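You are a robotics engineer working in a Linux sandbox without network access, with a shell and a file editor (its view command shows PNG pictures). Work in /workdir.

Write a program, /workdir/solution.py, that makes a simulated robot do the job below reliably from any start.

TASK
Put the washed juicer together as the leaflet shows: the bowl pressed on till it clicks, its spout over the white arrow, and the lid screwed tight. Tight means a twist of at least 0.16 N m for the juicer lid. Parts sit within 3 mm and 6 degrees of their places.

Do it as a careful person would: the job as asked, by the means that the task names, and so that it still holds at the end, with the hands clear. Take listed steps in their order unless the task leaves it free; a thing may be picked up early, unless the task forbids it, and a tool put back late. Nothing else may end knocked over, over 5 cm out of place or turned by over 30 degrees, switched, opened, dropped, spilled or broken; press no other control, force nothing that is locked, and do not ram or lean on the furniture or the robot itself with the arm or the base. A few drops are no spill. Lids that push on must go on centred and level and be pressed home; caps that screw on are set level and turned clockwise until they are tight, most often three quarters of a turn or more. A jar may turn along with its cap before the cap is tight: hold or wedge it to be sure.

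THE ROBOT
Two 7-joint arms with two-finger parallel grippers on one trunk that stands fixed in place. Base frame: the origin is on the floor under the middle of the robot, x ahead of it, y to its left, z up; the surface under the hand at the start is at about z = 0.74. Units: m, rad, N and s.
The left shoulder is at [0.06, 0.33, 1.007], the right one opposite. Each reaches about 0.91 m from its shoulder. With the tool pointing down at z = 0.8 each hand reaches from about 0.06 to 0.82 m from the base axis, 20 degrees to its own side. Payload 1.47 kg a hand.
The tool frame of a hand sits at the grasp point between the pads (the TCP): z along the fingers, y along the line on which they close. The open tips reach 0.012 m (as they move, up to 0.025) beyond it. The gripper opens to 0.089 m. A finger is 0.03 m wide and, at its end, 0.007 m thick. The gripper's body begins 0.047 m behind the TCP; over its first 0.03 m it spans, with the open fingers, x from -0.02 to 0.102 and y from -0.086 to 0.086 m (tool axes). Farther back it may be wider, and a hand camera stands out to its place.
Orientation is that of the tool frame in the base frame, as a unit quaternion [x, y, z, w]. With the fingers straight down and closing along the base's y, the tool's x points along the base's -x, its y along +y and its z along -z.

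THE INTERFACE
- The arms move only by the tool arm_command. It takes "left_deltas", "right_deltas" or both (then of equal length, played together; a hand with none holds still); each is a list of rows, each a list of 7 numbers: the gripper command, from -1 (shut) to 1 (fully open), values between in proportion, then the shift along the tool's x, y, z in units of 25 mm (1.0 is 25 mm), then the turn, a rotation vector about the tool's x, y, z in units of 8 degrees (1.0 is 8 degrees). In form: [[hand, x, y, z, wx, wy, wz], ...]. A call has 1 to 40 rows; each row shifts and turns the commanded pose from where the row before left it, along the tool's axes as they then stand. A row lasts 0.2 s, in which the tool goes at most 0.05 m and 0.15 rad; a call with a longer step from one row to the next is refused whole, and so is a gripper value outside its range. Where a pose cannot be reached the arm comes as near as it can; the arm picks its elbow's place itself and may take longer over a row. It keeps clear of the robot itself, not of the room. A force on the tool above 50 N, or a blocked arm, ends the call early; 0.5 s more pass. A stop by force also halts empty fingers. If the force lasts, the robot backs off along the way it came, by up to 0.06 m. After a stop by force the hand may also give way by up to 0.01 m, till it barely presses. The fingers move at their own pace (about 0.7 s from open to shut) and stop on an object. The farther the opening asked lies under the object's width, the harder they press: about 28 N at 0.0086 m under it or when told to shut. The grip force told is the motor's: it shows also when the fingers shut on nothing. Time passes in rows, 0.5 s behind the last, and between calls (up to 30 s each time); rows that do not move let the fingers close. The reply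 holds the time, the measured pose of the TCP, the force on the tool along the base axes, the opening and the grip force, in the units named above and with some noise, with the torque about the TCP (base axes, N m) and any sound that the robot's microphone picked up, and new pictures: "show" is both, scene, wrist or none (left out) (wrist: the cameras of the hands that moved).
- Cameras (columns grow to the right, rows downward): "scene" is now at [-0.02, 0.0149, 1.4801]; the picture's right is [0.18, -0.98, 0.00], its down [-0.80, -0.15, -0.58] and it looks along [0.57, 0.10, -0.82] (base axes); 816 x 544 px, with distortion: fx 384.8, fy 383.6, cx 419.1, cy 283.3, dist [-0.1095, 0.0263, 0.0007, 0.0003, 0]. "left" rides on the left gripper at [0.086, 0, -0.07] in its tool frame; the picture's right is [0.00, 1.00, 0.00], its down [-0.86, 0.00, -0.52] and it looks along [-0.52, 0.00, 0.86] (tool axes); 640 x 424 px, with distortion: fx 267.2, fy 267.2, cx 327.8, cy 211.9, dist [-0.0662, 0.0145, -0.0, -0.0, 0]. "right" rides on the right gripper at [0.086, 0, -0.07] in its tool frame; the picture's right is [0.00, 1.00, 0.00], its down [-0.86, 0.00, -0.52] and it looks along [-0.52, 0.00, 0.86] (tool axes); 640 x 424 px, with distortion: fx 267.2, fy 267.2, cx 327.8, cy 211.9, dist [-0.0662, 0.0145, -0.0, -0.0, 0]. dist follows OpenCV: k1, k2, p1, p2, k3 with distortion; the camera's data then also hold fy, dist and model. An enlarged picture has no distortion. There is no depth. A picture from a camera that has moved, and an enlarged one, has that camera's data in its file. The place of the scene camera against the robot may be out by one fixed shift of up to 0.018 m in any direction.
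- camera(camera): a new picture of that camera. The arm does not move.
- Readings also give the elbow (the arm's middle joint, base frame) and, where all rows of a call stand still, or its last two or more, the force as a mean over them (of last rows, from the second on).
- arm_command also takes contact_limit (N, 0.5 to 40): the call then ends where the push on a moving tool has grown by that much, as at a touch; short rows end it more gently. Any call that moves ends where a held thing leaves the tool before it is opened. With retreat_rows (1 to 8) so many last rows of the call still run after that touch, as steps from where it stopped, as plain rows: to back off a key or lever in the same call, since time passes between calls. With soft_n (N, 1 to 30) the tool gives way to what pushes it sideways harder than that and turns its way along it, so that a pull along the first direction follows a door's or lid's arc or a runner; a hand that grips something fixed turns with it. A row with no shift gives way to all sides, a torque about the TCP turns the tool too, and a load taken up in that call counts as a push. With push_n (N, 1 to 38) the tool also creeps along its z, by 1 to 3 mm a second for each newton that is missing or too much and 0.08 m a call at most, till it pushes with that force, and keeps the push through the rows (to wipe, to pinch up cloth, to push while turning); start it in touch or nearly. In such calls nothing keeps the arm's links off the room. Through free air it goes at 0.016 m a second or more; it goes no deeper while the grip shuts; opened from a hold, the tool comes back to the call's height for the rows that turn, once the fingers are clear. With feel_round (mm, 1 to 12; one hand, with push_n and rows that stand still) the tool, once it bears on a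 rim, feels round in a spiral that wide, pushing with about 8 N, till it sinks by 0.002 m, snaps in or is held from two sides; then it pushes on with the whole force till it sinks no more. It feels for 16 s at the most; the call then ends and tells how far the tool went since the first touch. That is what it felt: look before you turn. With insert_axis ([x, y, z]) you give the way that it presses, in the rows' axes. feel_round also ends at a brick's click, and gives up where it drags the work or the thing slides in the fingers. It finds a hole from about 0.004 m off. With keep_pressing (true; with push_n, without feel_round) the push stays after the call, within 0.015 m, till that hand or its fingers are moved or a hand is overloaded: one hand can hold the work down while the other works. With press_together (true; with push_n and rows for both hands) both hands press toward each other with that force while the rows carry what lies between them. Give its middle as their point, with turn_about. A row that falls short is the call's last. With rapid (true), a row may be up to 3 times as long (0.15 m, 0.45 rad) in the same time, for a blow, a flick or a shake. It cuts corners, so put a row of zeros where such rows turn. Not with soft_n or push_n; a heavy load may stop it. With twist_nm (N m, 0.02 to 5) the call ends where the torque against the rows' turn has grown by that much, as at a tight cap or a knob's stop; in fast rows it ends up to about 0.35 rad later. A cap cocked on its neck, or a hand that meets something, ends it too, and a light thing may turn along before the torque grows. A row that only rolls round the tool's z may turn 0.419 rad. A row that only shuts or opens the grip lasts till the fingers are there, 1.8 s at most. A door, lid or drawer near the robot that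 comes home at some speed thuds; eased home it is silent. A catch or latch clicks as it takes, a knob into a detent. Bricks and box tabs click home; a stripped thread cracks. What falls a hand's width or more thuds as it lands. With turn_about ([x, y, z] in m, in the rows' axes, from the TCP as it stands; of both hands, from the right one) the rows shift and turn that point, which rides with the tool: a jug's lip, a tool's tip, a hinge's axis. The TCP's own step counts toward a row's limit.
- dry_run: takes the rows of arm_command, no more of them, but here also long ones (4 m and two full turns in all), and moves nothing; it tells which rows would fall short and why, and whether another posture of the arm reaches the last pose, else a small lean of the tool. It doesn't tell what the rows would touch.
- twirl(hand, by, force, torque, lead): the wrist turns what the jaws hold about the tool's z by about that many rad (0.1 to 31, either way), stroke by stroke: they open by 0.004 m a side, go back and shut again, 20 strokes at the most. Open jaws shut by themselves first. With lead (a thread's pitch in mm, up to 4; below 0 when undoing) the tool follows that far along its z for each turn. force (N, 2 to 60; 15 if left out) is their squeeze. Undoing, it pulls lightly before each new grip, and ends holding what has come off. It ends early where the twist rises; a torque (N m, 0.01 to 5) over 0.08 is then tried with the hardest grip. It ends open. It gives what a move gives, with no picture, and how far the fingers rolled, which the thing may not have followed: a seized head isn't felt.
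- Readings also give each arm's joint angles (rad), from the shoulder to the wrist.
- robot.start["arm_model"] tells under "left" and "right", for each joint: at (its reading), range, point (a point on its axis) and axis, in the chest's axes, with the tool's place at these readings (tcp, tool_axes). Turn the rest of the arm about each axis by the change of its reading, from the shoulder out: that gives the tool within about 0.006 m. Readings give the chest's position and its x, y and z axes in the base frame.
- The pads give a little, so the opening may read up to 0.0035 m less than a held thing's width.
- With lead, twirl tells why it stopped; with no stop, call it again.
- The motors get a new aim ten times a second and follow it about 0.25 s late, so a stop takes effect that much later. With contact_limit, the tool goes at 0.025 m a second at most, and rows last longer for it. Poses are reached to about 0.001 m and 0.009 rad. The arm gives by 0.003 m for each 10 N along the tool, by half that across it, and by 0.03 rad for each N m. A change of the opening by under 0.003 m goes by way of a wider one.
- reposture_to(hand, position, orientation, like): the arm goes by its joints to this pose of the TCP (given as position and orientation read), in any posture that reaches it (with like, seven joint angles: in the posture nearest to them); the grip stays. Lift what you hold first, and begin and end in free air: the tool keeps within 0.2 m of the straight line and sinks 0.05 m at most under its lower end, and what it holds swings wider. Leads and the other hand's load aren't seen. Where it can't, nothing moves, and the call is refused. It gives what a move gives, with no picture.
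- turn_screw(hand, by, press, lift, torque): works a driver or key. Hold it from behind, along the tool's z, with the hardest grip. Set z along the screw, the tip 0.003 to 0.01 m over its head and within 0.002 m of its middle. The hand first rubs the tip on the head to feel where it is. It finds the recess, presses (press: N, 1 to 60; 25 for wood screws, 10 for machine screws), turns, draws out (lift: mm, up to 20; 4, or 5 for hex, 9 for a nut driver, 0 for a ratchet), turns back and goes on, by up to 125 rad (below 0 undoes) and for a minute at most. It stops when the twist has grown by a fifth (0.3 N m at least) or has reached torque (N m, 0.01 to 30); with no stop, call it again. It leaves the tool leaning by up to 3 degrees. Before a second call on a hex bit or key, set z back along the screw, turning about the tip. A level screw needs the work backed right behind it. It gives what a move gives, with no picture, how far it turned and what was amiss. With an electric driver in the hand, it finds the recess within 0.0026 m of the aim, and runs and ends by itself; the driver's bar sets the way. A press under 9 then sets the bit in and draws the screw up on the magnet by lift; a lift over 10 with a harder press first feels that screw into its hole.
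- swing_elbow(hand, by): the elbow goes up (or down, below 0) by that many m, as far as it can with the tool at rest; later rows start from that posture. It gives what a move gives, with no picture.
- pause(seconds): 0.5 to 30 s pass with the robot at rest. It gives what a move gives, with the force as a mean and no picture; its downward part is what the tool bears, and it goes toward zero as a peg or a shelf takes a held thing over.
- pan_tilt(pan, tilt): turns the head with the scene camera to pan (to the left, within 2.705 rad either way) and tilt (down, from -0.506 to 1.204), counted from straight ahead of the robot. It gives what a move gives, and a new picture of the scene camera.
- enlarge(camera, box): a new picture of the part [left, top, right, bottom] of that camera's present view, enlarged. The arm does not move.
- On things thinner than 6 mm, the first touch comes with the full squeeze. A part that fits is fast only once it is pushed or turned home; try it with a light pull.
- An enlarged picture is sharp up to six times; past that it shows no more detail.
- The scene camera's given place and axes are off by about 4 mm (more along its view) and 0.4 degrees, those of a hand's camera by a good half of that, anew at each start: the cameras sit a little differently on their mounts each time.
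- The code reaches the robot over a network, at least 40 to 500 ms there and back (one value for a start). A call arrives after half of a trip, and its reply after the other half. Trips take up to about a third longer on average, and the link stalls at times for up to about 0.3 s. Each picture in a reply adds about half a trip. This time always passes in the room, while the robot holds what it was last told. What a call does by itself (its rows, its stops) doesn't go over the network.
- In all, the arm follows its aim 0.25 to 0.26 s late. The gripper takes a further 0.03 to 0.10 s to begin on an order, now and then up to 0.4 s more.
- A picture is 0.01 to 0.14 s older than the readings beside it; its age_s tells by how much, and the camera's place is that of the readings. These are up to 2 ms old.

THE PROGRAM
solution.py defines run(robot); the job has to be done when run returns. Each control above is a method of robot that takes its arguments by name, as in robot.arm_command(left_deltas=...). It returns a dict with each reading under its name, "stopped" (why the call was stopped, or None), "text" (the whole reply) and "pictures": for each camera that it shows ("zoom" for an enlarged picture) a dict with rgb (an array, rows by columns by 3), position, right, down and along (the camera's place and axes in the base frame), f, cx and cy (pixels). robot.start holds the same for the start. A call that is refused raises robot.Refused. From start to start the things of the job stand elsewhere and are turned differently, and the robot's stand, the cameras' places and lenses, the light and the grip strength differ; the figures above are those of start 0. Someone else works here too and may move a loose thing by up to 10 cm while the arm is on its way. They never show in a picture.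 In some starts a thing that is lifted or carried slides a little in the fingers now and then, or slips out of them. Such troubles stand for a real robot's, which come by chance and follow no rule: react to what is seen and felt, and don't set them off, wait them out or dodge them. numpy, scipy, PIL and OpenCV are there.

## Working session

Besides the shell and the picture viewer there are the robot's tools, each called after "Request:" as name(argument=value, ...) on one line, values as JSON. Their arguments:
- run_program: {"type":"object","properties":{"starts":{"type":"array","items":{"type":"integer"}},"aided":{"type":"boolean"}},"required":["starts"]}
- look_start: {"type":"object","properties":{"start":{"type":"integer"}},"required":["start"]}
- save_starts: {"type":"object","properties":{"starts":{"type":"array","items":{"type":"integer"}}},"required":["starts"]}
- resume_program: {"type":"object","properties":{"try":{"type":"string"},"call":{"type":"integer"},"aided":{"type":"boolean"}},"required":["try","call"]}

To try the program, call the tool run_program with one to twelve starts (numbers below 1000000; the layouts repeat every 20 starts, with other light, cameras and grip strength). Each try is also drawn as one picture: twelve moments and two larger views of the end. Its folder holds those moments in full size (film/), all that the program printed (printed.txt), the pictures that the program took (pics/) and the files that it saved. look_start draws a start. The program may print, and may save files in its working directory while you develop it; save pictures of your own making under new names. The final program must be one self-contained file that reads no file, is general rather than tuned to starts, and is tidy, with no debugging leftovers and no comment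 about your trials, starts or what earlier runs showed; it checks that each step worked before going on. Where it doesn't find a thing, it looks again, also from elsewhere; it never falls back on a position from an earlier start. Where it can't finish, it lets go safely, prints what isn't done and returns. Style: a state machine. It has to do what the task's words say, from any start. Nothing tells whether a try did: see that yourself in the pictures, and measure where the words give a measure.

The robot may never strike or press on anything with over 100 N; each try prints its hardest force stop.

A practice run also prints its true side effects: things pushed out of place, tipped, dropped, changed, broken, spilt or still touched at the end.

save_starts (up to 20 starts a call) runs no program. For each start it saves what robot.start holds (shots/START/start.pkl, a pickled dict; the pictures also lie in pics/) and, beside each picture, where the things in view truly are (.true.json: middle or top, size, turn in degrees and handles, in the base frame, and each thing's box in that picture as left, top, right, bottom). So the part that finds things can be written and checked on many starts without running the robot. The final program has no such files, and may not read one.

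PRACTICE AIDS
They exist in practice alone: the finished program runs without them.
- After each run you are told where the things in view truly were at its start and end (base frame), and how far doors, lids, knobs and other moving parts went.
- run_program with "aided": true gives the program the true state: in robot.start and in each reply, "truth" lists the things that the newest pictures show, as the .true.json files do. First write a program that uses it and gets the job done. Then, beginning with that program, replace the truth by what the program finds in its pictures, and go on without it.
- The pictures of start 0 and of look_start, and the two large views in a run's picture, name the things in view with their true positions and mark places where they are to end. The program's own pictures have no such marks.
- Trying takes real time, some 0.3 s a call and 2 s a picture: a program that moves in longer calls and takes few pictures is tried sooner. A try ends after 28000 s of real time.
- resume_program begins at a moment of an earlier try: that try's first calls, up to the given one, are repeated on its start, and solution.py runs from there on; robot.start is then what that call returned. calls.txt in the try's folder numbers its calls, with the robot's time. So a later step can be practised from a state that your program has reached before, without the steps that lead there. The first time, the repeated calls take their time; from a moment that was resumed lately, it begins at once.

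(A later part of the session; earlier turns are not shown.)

Request:
run_program(starts=[193,194,195,196,197,198,199,200,201,202,203,204])

```text
start 193: the program ran to its end; ended at 358 s after 182 calls; force stops 0; side effects: none; picture: runs/059_start193/film.png
truly, at the start (base frame, m): juicer sieve middle [0.726, -0.136, 0.771], turned -161.0 degrees; juicer auger middle [0.74, 0.086, 0.773], turned 157.0 degrees; juicer pusher middle [0.561, -0.143, 0.773], turned -19.0 degrees; juicer bowl middle [0.544, 0.252, 0.772], turned 111.0 degrees; juicer lid middle [0.436, -0.068, 0.782], turned -35.0 degrees; juicer motor middle [0.62, 0.025, 0.802], turned -90.0 degrees
truly, at the end (base frame, m): juicer sieve middle [0.62, 0.026, 0.87], turned -144.0 degrees; juicer pusher middle [0.619, 0.026, 0.947], turned -4.0 degrees; juicer bowl middle [0.599, 0.014, 0.857], turned -89.0 degrees; juicer lid middle [0.62, 0.025, 0.922], turned -20.0 degrees; yellow bottle collar middle [0.505, 0.505, 0.751], turned 90.0 degrees; blue bottle hood middle [0.515, 0.415, 0.762], turned 90.0 degrees; filter seal middle [0.58, -0.765, 0.76], turned 90.0 degrees; mineral cartridge middle [0.655, -0.625, 0.785], turned 90.0 degrees; blue bottle collar middle [0.595, 0.505, 0.751], turned 90.0 degrees; filter seal middle [0.58, -0.84, 0.76], turned 90.0 degrees; baby bottle caddy middle [0.645, 0.725, 0.76], turned -90.0 degrees; pink bottle hood middle [0.605, 0.415, 0.762], turned 90.0 degrees; seal board middle [0.58, -0.84, 0.749], turned -90.0 degrees; sediment cartridge middle [0.705, -0.555, 0.785], turned 90.0 degrees
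The juicer is put together.

start 194: the program ran to its end; ended at 443 s after 232 calls; force stops 0; side effects: none; picture: runs/059_start194/film.png
truly, at the start (base frame, m): juicer sieve middle [0.7, -0.126, 0.771], turned 95.0 degrees; juicer auger middle [0.448, -0.184, 0.773], turned -107.0 degrees; juicer pusher middle [0.703, -0.225, 0.773], turned -114.0 degrees; juicer bowl middle [0.661, 0.148, 0.772], turned 7.0 degrees; juicer lid middle [0.486, 0.128, 0.782], turned -37.0 degrees; juicer motor middle [0.57, -0.075, 0.802], turned -90.0 degrees; blue bottle hood middle [0.465, 0.315, 0.762], turned 90.0 degrees; pink bottle hood middle [0.555, 0.315, 0.762], turned 90.0 degrees; yellow bottle hood middle [0.645, 0.315, 0.762], turned 90.0 degrees; yellow bottle collar middle [0.455, 0.405, 0.751], turned 90.0 degrees; blue bottle collar middle [0.545, 0.405, 0.751], turned 90.0 degrees
truly, at the end (base frame, m): juicer sieve middle [0.571, -0.075, 0.87], turned 112.0 degrees; juicer pusher middle [0.569, -0.075, 0.947], turned -94.0 degrees; juicer bowl middle [0.549, -0.086, 0.857], turned -89.0 degrees; juicer lid middle [0.57, -0.075, 0.922], turned -51.0 degrees; mineral cartridge middle [0.605, -0.725, 0.785], turned 90.0 degrees; baby bottle caddy middle [0.595, 0.625, 0.76], turned -90.0 degrees; yellow bottle collar middle [0.455, 0.405, 0.751], turned 90.0 degrees; sediment cartridge middle [0.655, -0.655, 0.785], turned 90.0 degrees; blue baby bottle middle [0.465, 0.925, 0.8], turned -130.0 degrees; blue bottle collar middle [0.545, 0.405, 0.751], turned 90.0 degrees; filter seal middle [0.53, -0.865, 0.76], turned 90.0 degrees; blue bottle hood middle [0.465, 0.315, 0.762], turned 90.0 degrees; pink baby bottle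 middle [0.55, 0.925, 0.8], turned 90.0 degrees
carry: the part slipped out of the fingers
carry: the part slipped out of the fingers
carry: the part slipped out of the fingers
The juicer is put together.

start 195: the program ran to its end; ended at 726 s after 369 calls; force stops 0; side effects: none; picture: runs/059_start195/film.png
truly, at the start (base frame, m): juicer sieve middle [0.628, -0.065, 0.771], turned 17.0 degrees; juicer auger middle [0.745, 0.012, 0.773], turned -56.0 degrees; juicer pusher middle [0.493, -0.013, 0.773], turned 2.0 degrees; juicer bowl middle [0.64, 0.336, 0.772], turned 174.0 degrees; juicer lid middle [0.473, 0.218, 0.782], turned -86.0 degrees; juicer motor middle [0.62, 0.075, 0.802], turned -90.0 degrees
truly, at the end (base frame, m): juicer sieve middle [0.62, 0.074, 0.87], turned -45.0 degrees; juicer pusher middle [0.892, 0.453, 0.773], turned -4.0 degrees; juicer bowl middle [0.598, 0.064, 0.857], turned -91.0 degrees; juicer lid middle [0.62, 0.075, 0.922], turned -99.0 degrees; yellow bottle collar middle [0.505, 0.555, 0.751], turned 90.0 degrees; blue bottle hood middle [0.515, 0.465, 0.762], turned 90.0 degrees; filter seal middle [0.58, -0.715, 0.76], turned 90.0 degrees; blue bottle collar middle [0.595, 0.555, 0.751], turned 90.0 degrees; mineral cartridge middle [0.655, -0.575, 0.785], turned 90.0 degrees; filter seal middle [0.58, -0.79, 0.76], turned 90.0 degrees; pink bottle hood middle [0.605, 0.465, 0.762], turned 90.0 degrees; seal board middle [0.58, -0.79, 0.749], turned -90.0 degrees; filter seal middle [0.58, -0.865, 0.76], turned 90.0 degrees; baby bottle caddy middle [0.645, 0.775, 0.76], turned -90.0 degrees
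carry: the part slipped out of the fingers
carry: the part slipped out of the fingers
carry: the part slipped out of the fingers
align: the part slipped out of the fingers
approach: the pusher is not where it was
approach: the pusher is not where it was
search: the pusher is not to be seen
approach: the pusher is not where it was
Not done: the pusher is not in its place.

start 196: the program ran to its end; ended at 428 s after 241 calls; force stops 0; side effects: none; picture: runs/059_start196/film.png
truly, at the start (base frame, m): juicer sieve middle [0.683, -0.185, 0.771], turned -147.0 degrees; juicer auger middle [0.726, -0.061, 0.773], turned 122.0 degrees; juicer pusher middle [0.418, -0.096, 0.773], turned 23.0 degrees; juicer bowl middle [0.648, 0.183, 0.772], turned -151.0 degrees; juicer lid middle [0.425, 0.114, 0.782], turned -95.0 degrees; juicer motor middle [0.57, -0.025, 0.802], turned -90.0 degrees; blue bottle hood middle [0.465, 0.365, 0.762], turned 90.0 degrees; pink bottle hood middle [0.555, 0.365, 0.762], turned 90.0 degrees
truly, at the end (base frame, m): juicer sieve middle [0.57, -0.026, 0.87], turned -160.0 degrees; juicer pusher middle [0.569, -0.024, 0.947], turned -37.0 degrees; juicer bowl middle [0.549, -0.036, 0.857], turned -90.0 degrees; juicer lid middle [0.57, -0.025, 0.922], turned -90.0 degrees; yellow bottle collar middle [0.455, 0.455, 0.751], turned 90.0 degrees; mineral cartridge middle [0.605, -0.675, 0.785], turned 90.0 degrees; baby bottle caddy middle [0.595, 0.675, 0.76], turned -90.0 degrees; blue bottle collar middle [0.545, 0.455, 0.751], turned 90.0 degrees; filter seal middle [0.53, -0.815, 0.76], turned 90.0 degrees; blue bottle hood middle [0.465, 0.365, 0.762], turned 90.0 degrees; sediment cartridge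 middle [0.655, -0.605, 0.785], turned 90.0 degrees; pink bottle hood middle [0.555, 0.365, 0.762], turned 90.0 degrees; filter seal middle [0.53, -0.89, 0.76], turned 90.0 degrees; pink bottle collar middle [0.635, 0.455, 0.751], turned 90.0 degrees; blue baby bottle middle [0.465, 0.975, 0.8], turned -130.0 degrees; seal board middle [0.53, -0.89, 0.749], turned -90.0 degrees
carry: the part slipped out of the fingers
carry: the part slipped out of the fingers
carry: the part slipped out of the fingers
The juicer is put together.

start 197: the program ran to its end; ended at 372 s after 186 calls; force stops 0; side effects: none; picture: runs/059_start197/film.png
truly, at the start (base frame, m): juicer sieve middle [0.706, -0.281, 0.771], turned 2.0 degrees; juicer auger middle [0.546, -0.207, 0.773], turned 80.0 degrees; juicer pusher middle [0.548, -0.028, 0.773], turned 23.0 degrees; juicer bowl middle [0.697, 0.148, 0.772], turned -120.0 degrees; juicer lid middle [0.499, 0.136, 0.782], turned -99.0 degrees; juicer motor middle [0.67, -0.075, 0.802], turned -90.0 degrees
truly, at the end (base frame, m): juicer sieve middle [0.67, -0.075, 0.87], turned -11.0 degrees; juicer pusher middle [0.67, -0.075, 0.947], turned 69.0 degrees; juicer bowl middle [0.649, -0.086, 0.857], turned -90.0 degrees; juicer lid middle [0.67, -0.075, 0.922], turned -109.0 degrees; yellow bottle collar middle [0.555, 0.405, 0.751], turned 90.0 degrees; blue baby bottle middle [0.565, 0.925, 0.8], turned -130.0 degrees
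The juicer is put together.

start 198: the program ran to its end; ended at 327 s after 187 calls; force stops 0; side effects: none; picture: runs/059_start198/film.png
truly, at the start (base frame, m): juicer sieve middle [0.696, -0.199, 0.771], turned -97.0 degrees; juicer auger middle [0.539, -0.206, 0.773], turned -146.0 degrees; juicer pusher middle [0.443, -0.148, 0.773], turned -138.0 degrees; juicer bowl middle [0.539, 0.215, 0.772], turned -47.0 degrees; juicer lid middle [0.407, -0.009, 0.782], turned -37.0 degrees; juicer motor middle [0.57, -0.025, 0.802], turned -90.0 degrees; blue bottle hood middle [0.465, 0.365, 0.762], turned 90.0 degrees; pink bottle hood middle [0.555, 0.365, 0.762], turned 90.0 degrees; yellow bottle hood middle [0.645, 0.365, 0.762], turned 90.0 degrees; yellow bottle collar middle [0.455, 0.455, 0.751], turned 90.0 degrees; blue bottle collar middle [0.545, 0.455, 0.751], turned 90.0 degrees
truly, at the end (base frame, m): juicer sieve middle [0.569, -0.025, 0.87], turned -83.0 degrees; juicer pusher middle [0.569, -0.025, 0.947], turned -116.0 degrees; juicer bowl middle [0.548, -0.035, 0.857], turned -91.0 degrees; juicer lid middle [0.57, -0.025, 0.922], turned 98.0 degrees; yellow bottle collar middle [0.455, 0.455, 0.751], turned 90.0 degrees; mineral cartridge middle [0.605, -0.675, 0.785], turned 90.0 degrees; baby bottle caddy middle [0.595, 0.675, 0.76], turned -90.0 degrees; filter seal middle [0.53, -0.815, 0.76], turned 90.0 degrees; blue bottle collar middle [0.545, 0.455, 0.751], turned 90.0 degrees; sediment cartridge middle [0.655, -0.605, 0.785], turned 90.0 degrees; blue bottle hood middle [0.465, 0.365, 0.762], turned 90.0 degrees; pink bottle hood middle [0.555, 0.365, 0.762], turned 90.0 degrees; filter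 seal middle [0.53, -0.89, 0.76], turned 90.0 degrees; pink bottle collar middle [0.635, 0.455, 0.751], turned 90.0 degrees; blue baby bottle middle [0.465, 0.975, 0.8], turned -130.0 degrees; seal board middle [0.53, -0.89, 0.749], turned -90.0 degrees
The juicer is put together.

start 199: the program ran to its end; ended at 334 s after 193 calls; force stops 0; side effects: none; picture: runs/059_start199/film.png
truly, at the start (base frame, m): juicer sieve middle [0.636, -0.216, 0.771], turned -172.0 degrees; juicer auger middle [0.448, -0.269, 0.773], turned -134.0 degrees; juicer pusher middle [0.535, -0.283, 0.773], turned 82.0 degrees; juicer bowl middle [0.62, 0.109, 0.772], turned 174.0 degrees; juicer lid middle [0.429, 0.203, 0.782], turned 18.0 degrees; juicer motor middle [0.57, -0.075, 0.802], turned -90.0 degrees; blue bottle hood middle [0.465, 0.315, 0.762], turned 90.0 degrees; pink bottle hood middle [0.555, 0.315, 0.762], turned 90.0 degrees
truly, at the end (base frame, m): juicer sieve middle [0.571, -0.075, 0.87], turned -156.0 degrees; juicer pusher middle [0.571, -0.074, 0.947], turned 112.0 degrees; juicer bowl middle [0.548, -0.086, 0.857], turned -91.0 degrees; juicer lid middle [0.57, -0.075, 0.922], turned -7.0 degrees; mineral cartridge middle [0.605, -0.725, 0.785], turned 90.0 degrees; baby bottle caddy middle [0.595, 0.625, 0.76], turned -90.0 degrees; yellow bottle collar middle [0.455, 0.405, 0.751], turned 90.0 degrees; sediment cartridge middle [0.655, -0.655, 0.785], turned 90.0 degrees; blue baby bottle middle [0.465, 0.925, 0.8], turned -130.0 degrees; blue bottle collar middle [0.545, 0.405, 0.751], turned 90.0 degrees; filter seal middle [0.53, -0.865, 0.76], turned 90.0 degrees; blue bottle hood middle [0.465, 0.315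, 0.762], turned 90.0 degrees; pink baby bottle middle [0.55, 0.925, 0.8], turned 90.0 degrees
carry: the part slipped out of the fingers
The juicer is put together.

start 200: the program ran to its end; ended at 414 s after 174 calls; force stops 0; side effects: none; picture: runs/059_start200/film.png
truly, at the start (base frame, m): juicer sieve middle [0.64, -0.172, 0.771], turned 91.0 degrees; juicer auger middle [0.716, -0.052, 0.773], turned -37.0 degrees; juicer pusher middle [0.43, -0.172, 0.773], turned 73.0 degrees; juicer bowl middle [0.569, 0.222, 0.772], turned 49.0 degrees; juicer lid middle [0.406, 0.022, 0.782], turned 59.0 degrees; juicer motor middle [0.57, -0.025, 0.802], turned -90.0 degrees; blue bottle hood middle [0.465, 0.365, 0.762], turned 90.0 degrees; pink bottle hood middle [0.555, 0.365, 0.762], turned 90.0 degrees; yellow bottle hood middle [0.645, 0.365, 0.762], turned 90.0 degrees; yellow bottle collar middle [0.455, 0.455, 0.751], turned 90.0 degrees
truly, at the end (base frame, m): juicer sieve middle [0.571, -0.026, 0.87], turned 106.0 degrees; juicer pusher middle [0.57, -0.025, 0.947], turned 73.0 degrees; juicer bowl middle [0.549, -0.036, 0.857], turned -89.0 degrees; juicer lid middle [0.57, -0.025, 0.922], turned 108.0 degrees; yellow bottle collar middle [0.455, 0.455, 0.751], turned 90.0 degrees; mineral cartridge middle [0.605, -0.675, 0.785], turned 90.0 degrees; baby bottle caddy middle [0.595, 0.675, 0.76], turned -90.0 degrees; filter seal middle [0.53, -0.815, 0.76], turned 90.0 degrees; blue bottle collar middle [0.545, 0.455, 0.751], turned 90.0 degrees; sediment cartridge middle [0.655, -0.605, 0.785], turned 90.0 degrees; blue bottle hood middle [0.465, 0.365, 0.762], turned 90.0 degrees; pink bottle hood middle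 [0.555, 0.365, 0.762], turned 90.0 degrees; filter seal middle [0.53, -0.89, 0.76], turned 90.0 degrees; pink bottle collar middle [0.635, 0.455, 0.751], turned 90.0 degrees; blue baby bottle middle [0.465, 0.975, 0.8], turned -130.0 degrees; seal board middle [0.53, -0.89, 0.749], turned -90.0 degrees
The juicer is put together.

start 201: the program ran to its end; ended at 316 s after 176 calls; force stops 0; side effects: none; picture: runs/059_start201/film.png
truly, at the start (base frame, m): juicer sieve middle [0.784, -0.091, 0.771], turned 125.0 degrees; juicer auger middle [0.531, -0.04, 0.773], turned 116.0 degrees; juicer pusher middle [0.496, 0.078, 0.773], turned -125.0 degrees; juicer bowl middle [0.732, 0.301, 0.772], turned -86.0 degrees; juicer lid middle [0.551, 0.251, 0.782], turned 72.0 degrees; blue bottle hood middle [0.565, 0.465, 0.762], turned 90.0 degrees; juicer motor middle [0.67, 0.075, 0.802], turned -90.0 degrees
truly, at the end (base frame, m): juicer sieve middle [0.67, 0.075, 0.87], turned 142.0 degrees; juicer pusher middle [0.669, 0.075, 0.947], turned -125.0 degrees; juicer bowl middle [0.649, 0.064, 0.857], turned -90.0 degrees; juicer lid middle [0.67, 0.075, 0.922], turned 59.0 degrees; yellow bottle collar middle [0.555, 0.555, 0.751], turned 90.0 degrees; blue bottle hood middle [0.565, 0.465, 0.762], turned 90.0 degrees; filter seal middle [0.63, -0.715, 0.76], turned 90.0 degrees; blue bottle collar middle [0.645, 0.555, 0.751], turned 90.0 degrees; filter seal middle [0.63, -0.79, 0.76], turned 90.0 degrees; mineral cartridge middle [0.705, -0.575, 0.785], turned 90.0 degrees; pink bottle hood middle [0.655, 0.465, 0.762], turned 90.0 degrees; seal board middle [0.63, -0.79, 0.749], turned -90.0 degrees
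The juicer is put together.

start 202: the program ran to its end; ended at 323 s after 181 calls; force stops 0; side effects: none; picture: runs/059_start202/film.png
truly, at the start (base frame, m): juicer sieve middle [0.695, -0.195, 0.771], turned 18.0 degrees; juicer auger middle [0.524, -0.239, 0.773], turned 32.0 degrees; juicer pusher middle [0.436, -0.136, 0.773], turned -161.0 degrees; juicer bowl middle [0.622, 0.224, 0.772], turned 166.0 degrees; juicer lid middle [0.414, 0.059, 0.782], turned 72.0 degrees; juicer motor middle [0.57, -0.025, 0.802], turned -90.0 degrees
truly, at the end (base frame, m): juicer sieve middle [0.571, -0.025, 0.87], turned 33.0 degrees; juicer pusher middle [0.57, -0.024, 0.947], turned -132.0 degrees; juicer bowl middle [0.549, -0.036, 0.857], turned -90.0 degrees; juicer lid middle [0.57, -0.025, 0.922], turned 32.0 degrees; yellow bottle collar middle [0.455, 0.455, 0.751], turned 90.0 degrees; mineral cartridge middle [0.605, -0.675, 0.785], turned 90.0 degrees; baby bottle caddy middle [0.595, 0.675, 0.76], turned -90.0 degrees; blue bottle collar middle [0.545, 0.455, 0.751], turned 90.0 degrees; filter seal middle [0.53, -0.815, 0.76], turned 90.0 degrees; blue bottle hood middle [0.465, 0.365, 0.762], turned 90.0 degrees; sediment cartridge middle [0.655, -0.605, 0.785], turned 90.0 degrees; pink bottle hood middle [0.555, 0.365, 0.762], turned 90.0 degrees; filter seal middle [0.53, -0.89, 0.76], turned 90.0 degrees; pink bottle collar middle [0.635, 0.455, 0.751], turned 90.0 degrees; seal board middle [0.53, -0.89, 0.749], turned -90.0 degrees
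The juicer is put together.

start 203: the program ran to its end; ended at 412 s after 201 calls; force stops 0; side effects: none; picture: runs/059_start203/film.png
truly, at the start (base frame, m): juicer sieve middle [0.411, 0.052, 0.771], turned -40.0 degrees; juicer auger middle [0.593, -0.04, 0.773], turned -14.0 degrees; juicer pusher middle [0.482, -0.071, 0.773], turned -97.0 degrees; juicer bowl middle [0.63, 0.342, 0.772], turned -74.0 degrees; juicer lid middle [0.457, 0.343, 0.782], turned 168.0 degrees; juicer motor middle [0.57, 0.075, 0.802], turned -90.0 degrees; blue bottle hood middle [0.465, 0.465, 0.762], turned 90.0 degrees; pink bottle hood middle [0.555, 0.465, 0.762], turned 90.0 degrees; yellow bottle collar middle [0.455, 0.555, 0.751], turned 90.0 degrees
truly, at the end (base frame, m): juicer sieve middle [0.57, 0.076, 0.87], turned -42.0 degrees; juicer pusher middle [0.571, 0.074, 0.947], turned -68.0 degrees; juicer bowl middle [0.548, 0.064, 0.857], turned -91.0 degrees; juicer lid middle [0.57, 0.075, 0.922], turned 141.0 degrees; yellow bottle collar middle [0.455, 0.555, 0.751], turned 90.0 degrees; blue bottle hood middle [0.465, 0.465, 0.762], turned 90.0 degrees; filter seal middle [0.53, -0.715, 0.76], turned 90.0 degrees; blue bottle collar middle [0.545, 0.555, 0.751], turned 90.0 degrees; mineral cartridge middle [0.605, -0.575, 0.785], turned 90.0 degrees; pink bottle hood middle [0.555, 0.465, 0.762], turned 90.0 degrees; filter seal middle [0.53, -0.79, 0.76], turned 90.0 degrees; seal board middle [0.53, -0.79, 0.749], turned -90.0 degrees; sediment cartridge middle [0.655, -0.505, 0.785], turned 90.0 degrees; baby bottle caddy middle [0.595, 0.775, 0.76], turned -90.0 degrees; pink bottle collar middle [0.635, 0.555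, 0.751], turned 90.0 degrees; filter seal middle [0.53, -0.865, 0.76], turned 90.0 degrees
carry: the part slipped out of the fingers
The juicer is put together.

start 204: the program ran to its end; ended at 679 s after 344 calls; force stops 0; side effects: none; picture: runs/059_start204/film.png
truly, at the start (base frame, m): juicer sieve middle [0.667, -0.182, 0.771], turned 41.0 degrees; juicer auger middle [0.411, -0.044, 0.773], turned -130.0 degrees; juicer pusher middle [0.413, -0.133, 0.773], turned 89.0 degrees; juicer bowl middle [0.674, 0.175, 0.772], turned -98.0 degrees; juicer lid middle [0.479, 0.134, 0.782], turned -116.0 degrees; juicer motor middle [0.57, -0.025, 0.802], turned -90.0 degrees; blue bottle hood middle [0.465, 0.365, 0.762], turned 90.0 degrees
truly, at the end (base frame, m): juicer sieve middle [0.571, -0.025, 0.87], turned -108.0 degrees; juicer pusher middle [0.57, -0.024, 0.947], turned 63.0 degrees; juicer bowl middle [0.549, -0.036, 0.857], turned -90.0 degrees; juicer lid middle [0.57, -0.025, 0.922], turned -102.0 degrees; yellow bottle collar middle [0.455, 0.455, 0.751], turned 90.0 degrees; mineral cartridge middle [0.605, -0.675, 0.785], turned 90.0 degrees; baby bottle caddy middle [0.595, 0.675, 0.76], turned -90.0 degrees; filter seal middle [0.53, -0.815, 0.76], turned 90.0 degrees; blue bottle collar middle [0.545, 0.455, 0.751], turned 90.0 degrees; sediment cartridge middle [0.655, -0.605, 0.785], turned 90.0 degrees; blue bottle hood middle [0.465, 0.365, 0.762], turned 90.0 degrees; pink bottle hood middle [0.555, 0.365, 0.762], turned 90.0 degrees; filter seal middle [0.53, -0.89, 0.76], turned 90.0 degrees; pink bottle collar middle [0.635, 0.455, 0.751], turned 90.0 degrees; blue baby bottle middle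 [0.465, 0.975, 0.8], turned -130.0 degrees; seal board middle [0.53, -0.89, 0.749], turned -90.0 degrees
carry: the part slipped out of the fingers
carry: the part slipped out of the fingers
take_hold: the fingers did not close on the sieve
carry: the part slipped out of the fingers
carry: the way for the sieve is not free
carry: the part slipped out of the fingers
The juicer is put together.
```

```bash
cd /workdir && cmp solution.py dev/cand_058.py && echo same; cp solution.py dev/good_059.py; ls runs/059_start195; cat runs/059_start195/printed.txt; ls runs/059_start195/film; wc -l runs/059_start195/calls.txt; ls runs/059_start195/pics | wc -l; tail -n 175 runs/059_start195/calls.txt | cut -c1-170
```

```text
same
calls.txt
film
film.png
pics
printed.txt
solution.py
carry: the part slipped out of the fingers
carry: the part slipped out of the fingers
carry: the part slipped out of the fingers
align: the part slipped out of the fingers
approach: the pusher is not where it was
approach: the pusher is not where it was
search: the pusher is not to be seen
approach: the pusher is not where it was
Not done: the pusher is not in its place.
00_0s.png
01_38s.png
02_86s.png
03_118s.png
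04_165s.png
05_242s.png
06_319s.png
07_462s.png
08_528s.png
09_594s.png
10_661s.png
11_726s.png
369 runs/059_start195/calls.txt
264
195 333.9 s arm_command
196 333.9 s dry_run
197 336.5 s arm_command
198 336.6 s camera
199 338.8 s arm_command
200 338.9 s camera
201 339.8 s arm_command
202 342.6 s arm_command
203 350.4 s arm_command
204 351.8 s arm_command
205 357.0 s arm_command
206 357.8 s arm_command
207 359.1 s arm_command
208 360.3 s arm_command
209 361.7 s arm_command
210 370.3 s arm_command
211 373.3 s arm_command
212 374.7 s arm_command
213 379.9 s arm_command
214 380.7 s arm_command
215 382.1 s arm_command
216 383.2 s arm_command
217 384.6 s arm_command
218 387.7 s arm_command
219 389.3 s arm_command
220 390.9 s arm_command
221 392.4 s arm_command
222 394.0 s arm_command
223 395.6 s arm_command
224 397.2 s arm_command
225 398.6 s arm_command
226 400.3 s arm_command
227 400.4 s camera
228 405.5 s arm_command
229 406.5 s reposture_to
230 407.6 s pan_tilt
231 407.7 s enlarge
232 408.1 s dry_run
233 413.1 s arm_command
234 413.1 s camera
235 416.8 s arm_command
236 416.9 s camera
237 417.8 s arm_command
238 420.2 s arm_command
239 420.2 s camera
240 421.8 s arm_command
241 421.9 s camera
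242 422.9 s arm_command
243 423.0 s dry_run
244 425.5 s arm_command
245 426.9 s arm_command
246 430.1 s arm_command
247 435.8 s arm_command
248 437.0 s reposture_to
249 438.0 s pan_tilt
250 438.2 s enlarge
251 438.7 s dry_run
252 443.3 s arm_command
253 443.4 s camera
254 447.2 s arm_command
255 447.3 s camera
256 448.2 s arm_command
257 450.5 s arm_command
258 450.6 s camera
259 452.4 s arm_command
260 452.4 s camera
261 453.7 s arm_command
262 453.8 s dry_run
263 458.5 s arm_command
264 458.6 s camera
265 460.8 s arm_command
266 462.1 s arm_command
267 465.3 s arm_command
268 470.9 s arm_command
269 471.9 s reposture_to
270 472.9 s pan_tilt
271 473.1 s enlarge
272 480.3 s arm_command
273 480.4 s camera
274 488.1 s arm_command
275 488.1 s camera
276 492.8 s arm_command
277 492.8 s camera
278 496.3 s arm_command
279 496.4 s camera
280 501.3 s arm_command
281 502.8 s reposture_to
282 507.6 s arm_command
283 507.7 s camera
284 516.5 s arm_command
285 516.5 s camera
286 518.2 s dry_run
287 523.6 s arm_command
288 523.6 s camera
289 523.9 s camera
290 524.8 s arm_command
291 528.0 s arm_command
292 531.5 s arm_command
293 533.0 s reposture_to
294 534.0 s pan_tilt
295 534.2 s enlarge
296 541.2 s arm_command
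297 541.3 s camera
298 549.1 s arm_command
299 549.2 s camera
300 554.0 s arm_command
301 554.0 s camera
302 557.5 s arm_command
303 557.5 s camera
304 562.1 s arm_command
305 563.7 s reposture_to
306 568.4 s arm_command
307 568.5 s camera
308 577.0 s arm_command
309 577.0 s camera
310 578.6 s dry_run
311 583.5 s arm_command
312 583.6 s camera
313 583.8 s camera
314 584.7 s arm_command
315 587.9 s arm_command
316 591.5 s arm_command
317 593.1 s reposture_to
318 594.2 s pan_tilt
319 594.4 s enlarge
320 601.1 s arm_command
321 601.1 s camera
322 608.8 s arm_command
323 608.9 s camera
324 613.5 s arm_command
325 613.6 s camera
326 617.1 s arm_command
327 617.2 s camera
328 621.8 s arm_command
329 623.4 s reposture_to
330 628.9 s arm_command
331 628.9 s camera
332 638.4 s arm_command
333 638.5 s camera
334 643.3 s arm_command
335 643.3 s camera
336 646.4 s arm_command
337 646.5 s camera
338 651.7 s arm_command
339 653.0 s reposture_to
340 654.1 s pan_tilt
341 654.3 s enlarge
342 657.6 s pan_tilt
343 657.8 s enlarge
344 661.3 s pan_tilt
345 661.4 s enlarge
346 664.7 s pan_tilt
347 665.0 s enlarge
348 671.9 s arm_command
349 672.0 s camera
350 680.2 s arm_command
351 680.3 s camera
352 684.7 s arm_command
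353 684.8 s camera
354 687.9 s arm_command
355 688.0 s camera
356 692.4 s arm_command
357 694.0 s reposture_to
358 699.5 s arm_command
359 699.7 s camera
360 709.3 s arm_command
361 709.3 s camera
362 710.5 s dry_run
363 716.7 s arm_command
364 716.8 s camera
365 716.9 s camera
366 717.8 s arm_command
367 721.0 s arm_command
368 724.6 s arm_command
369 725.9 s reposture_to
```

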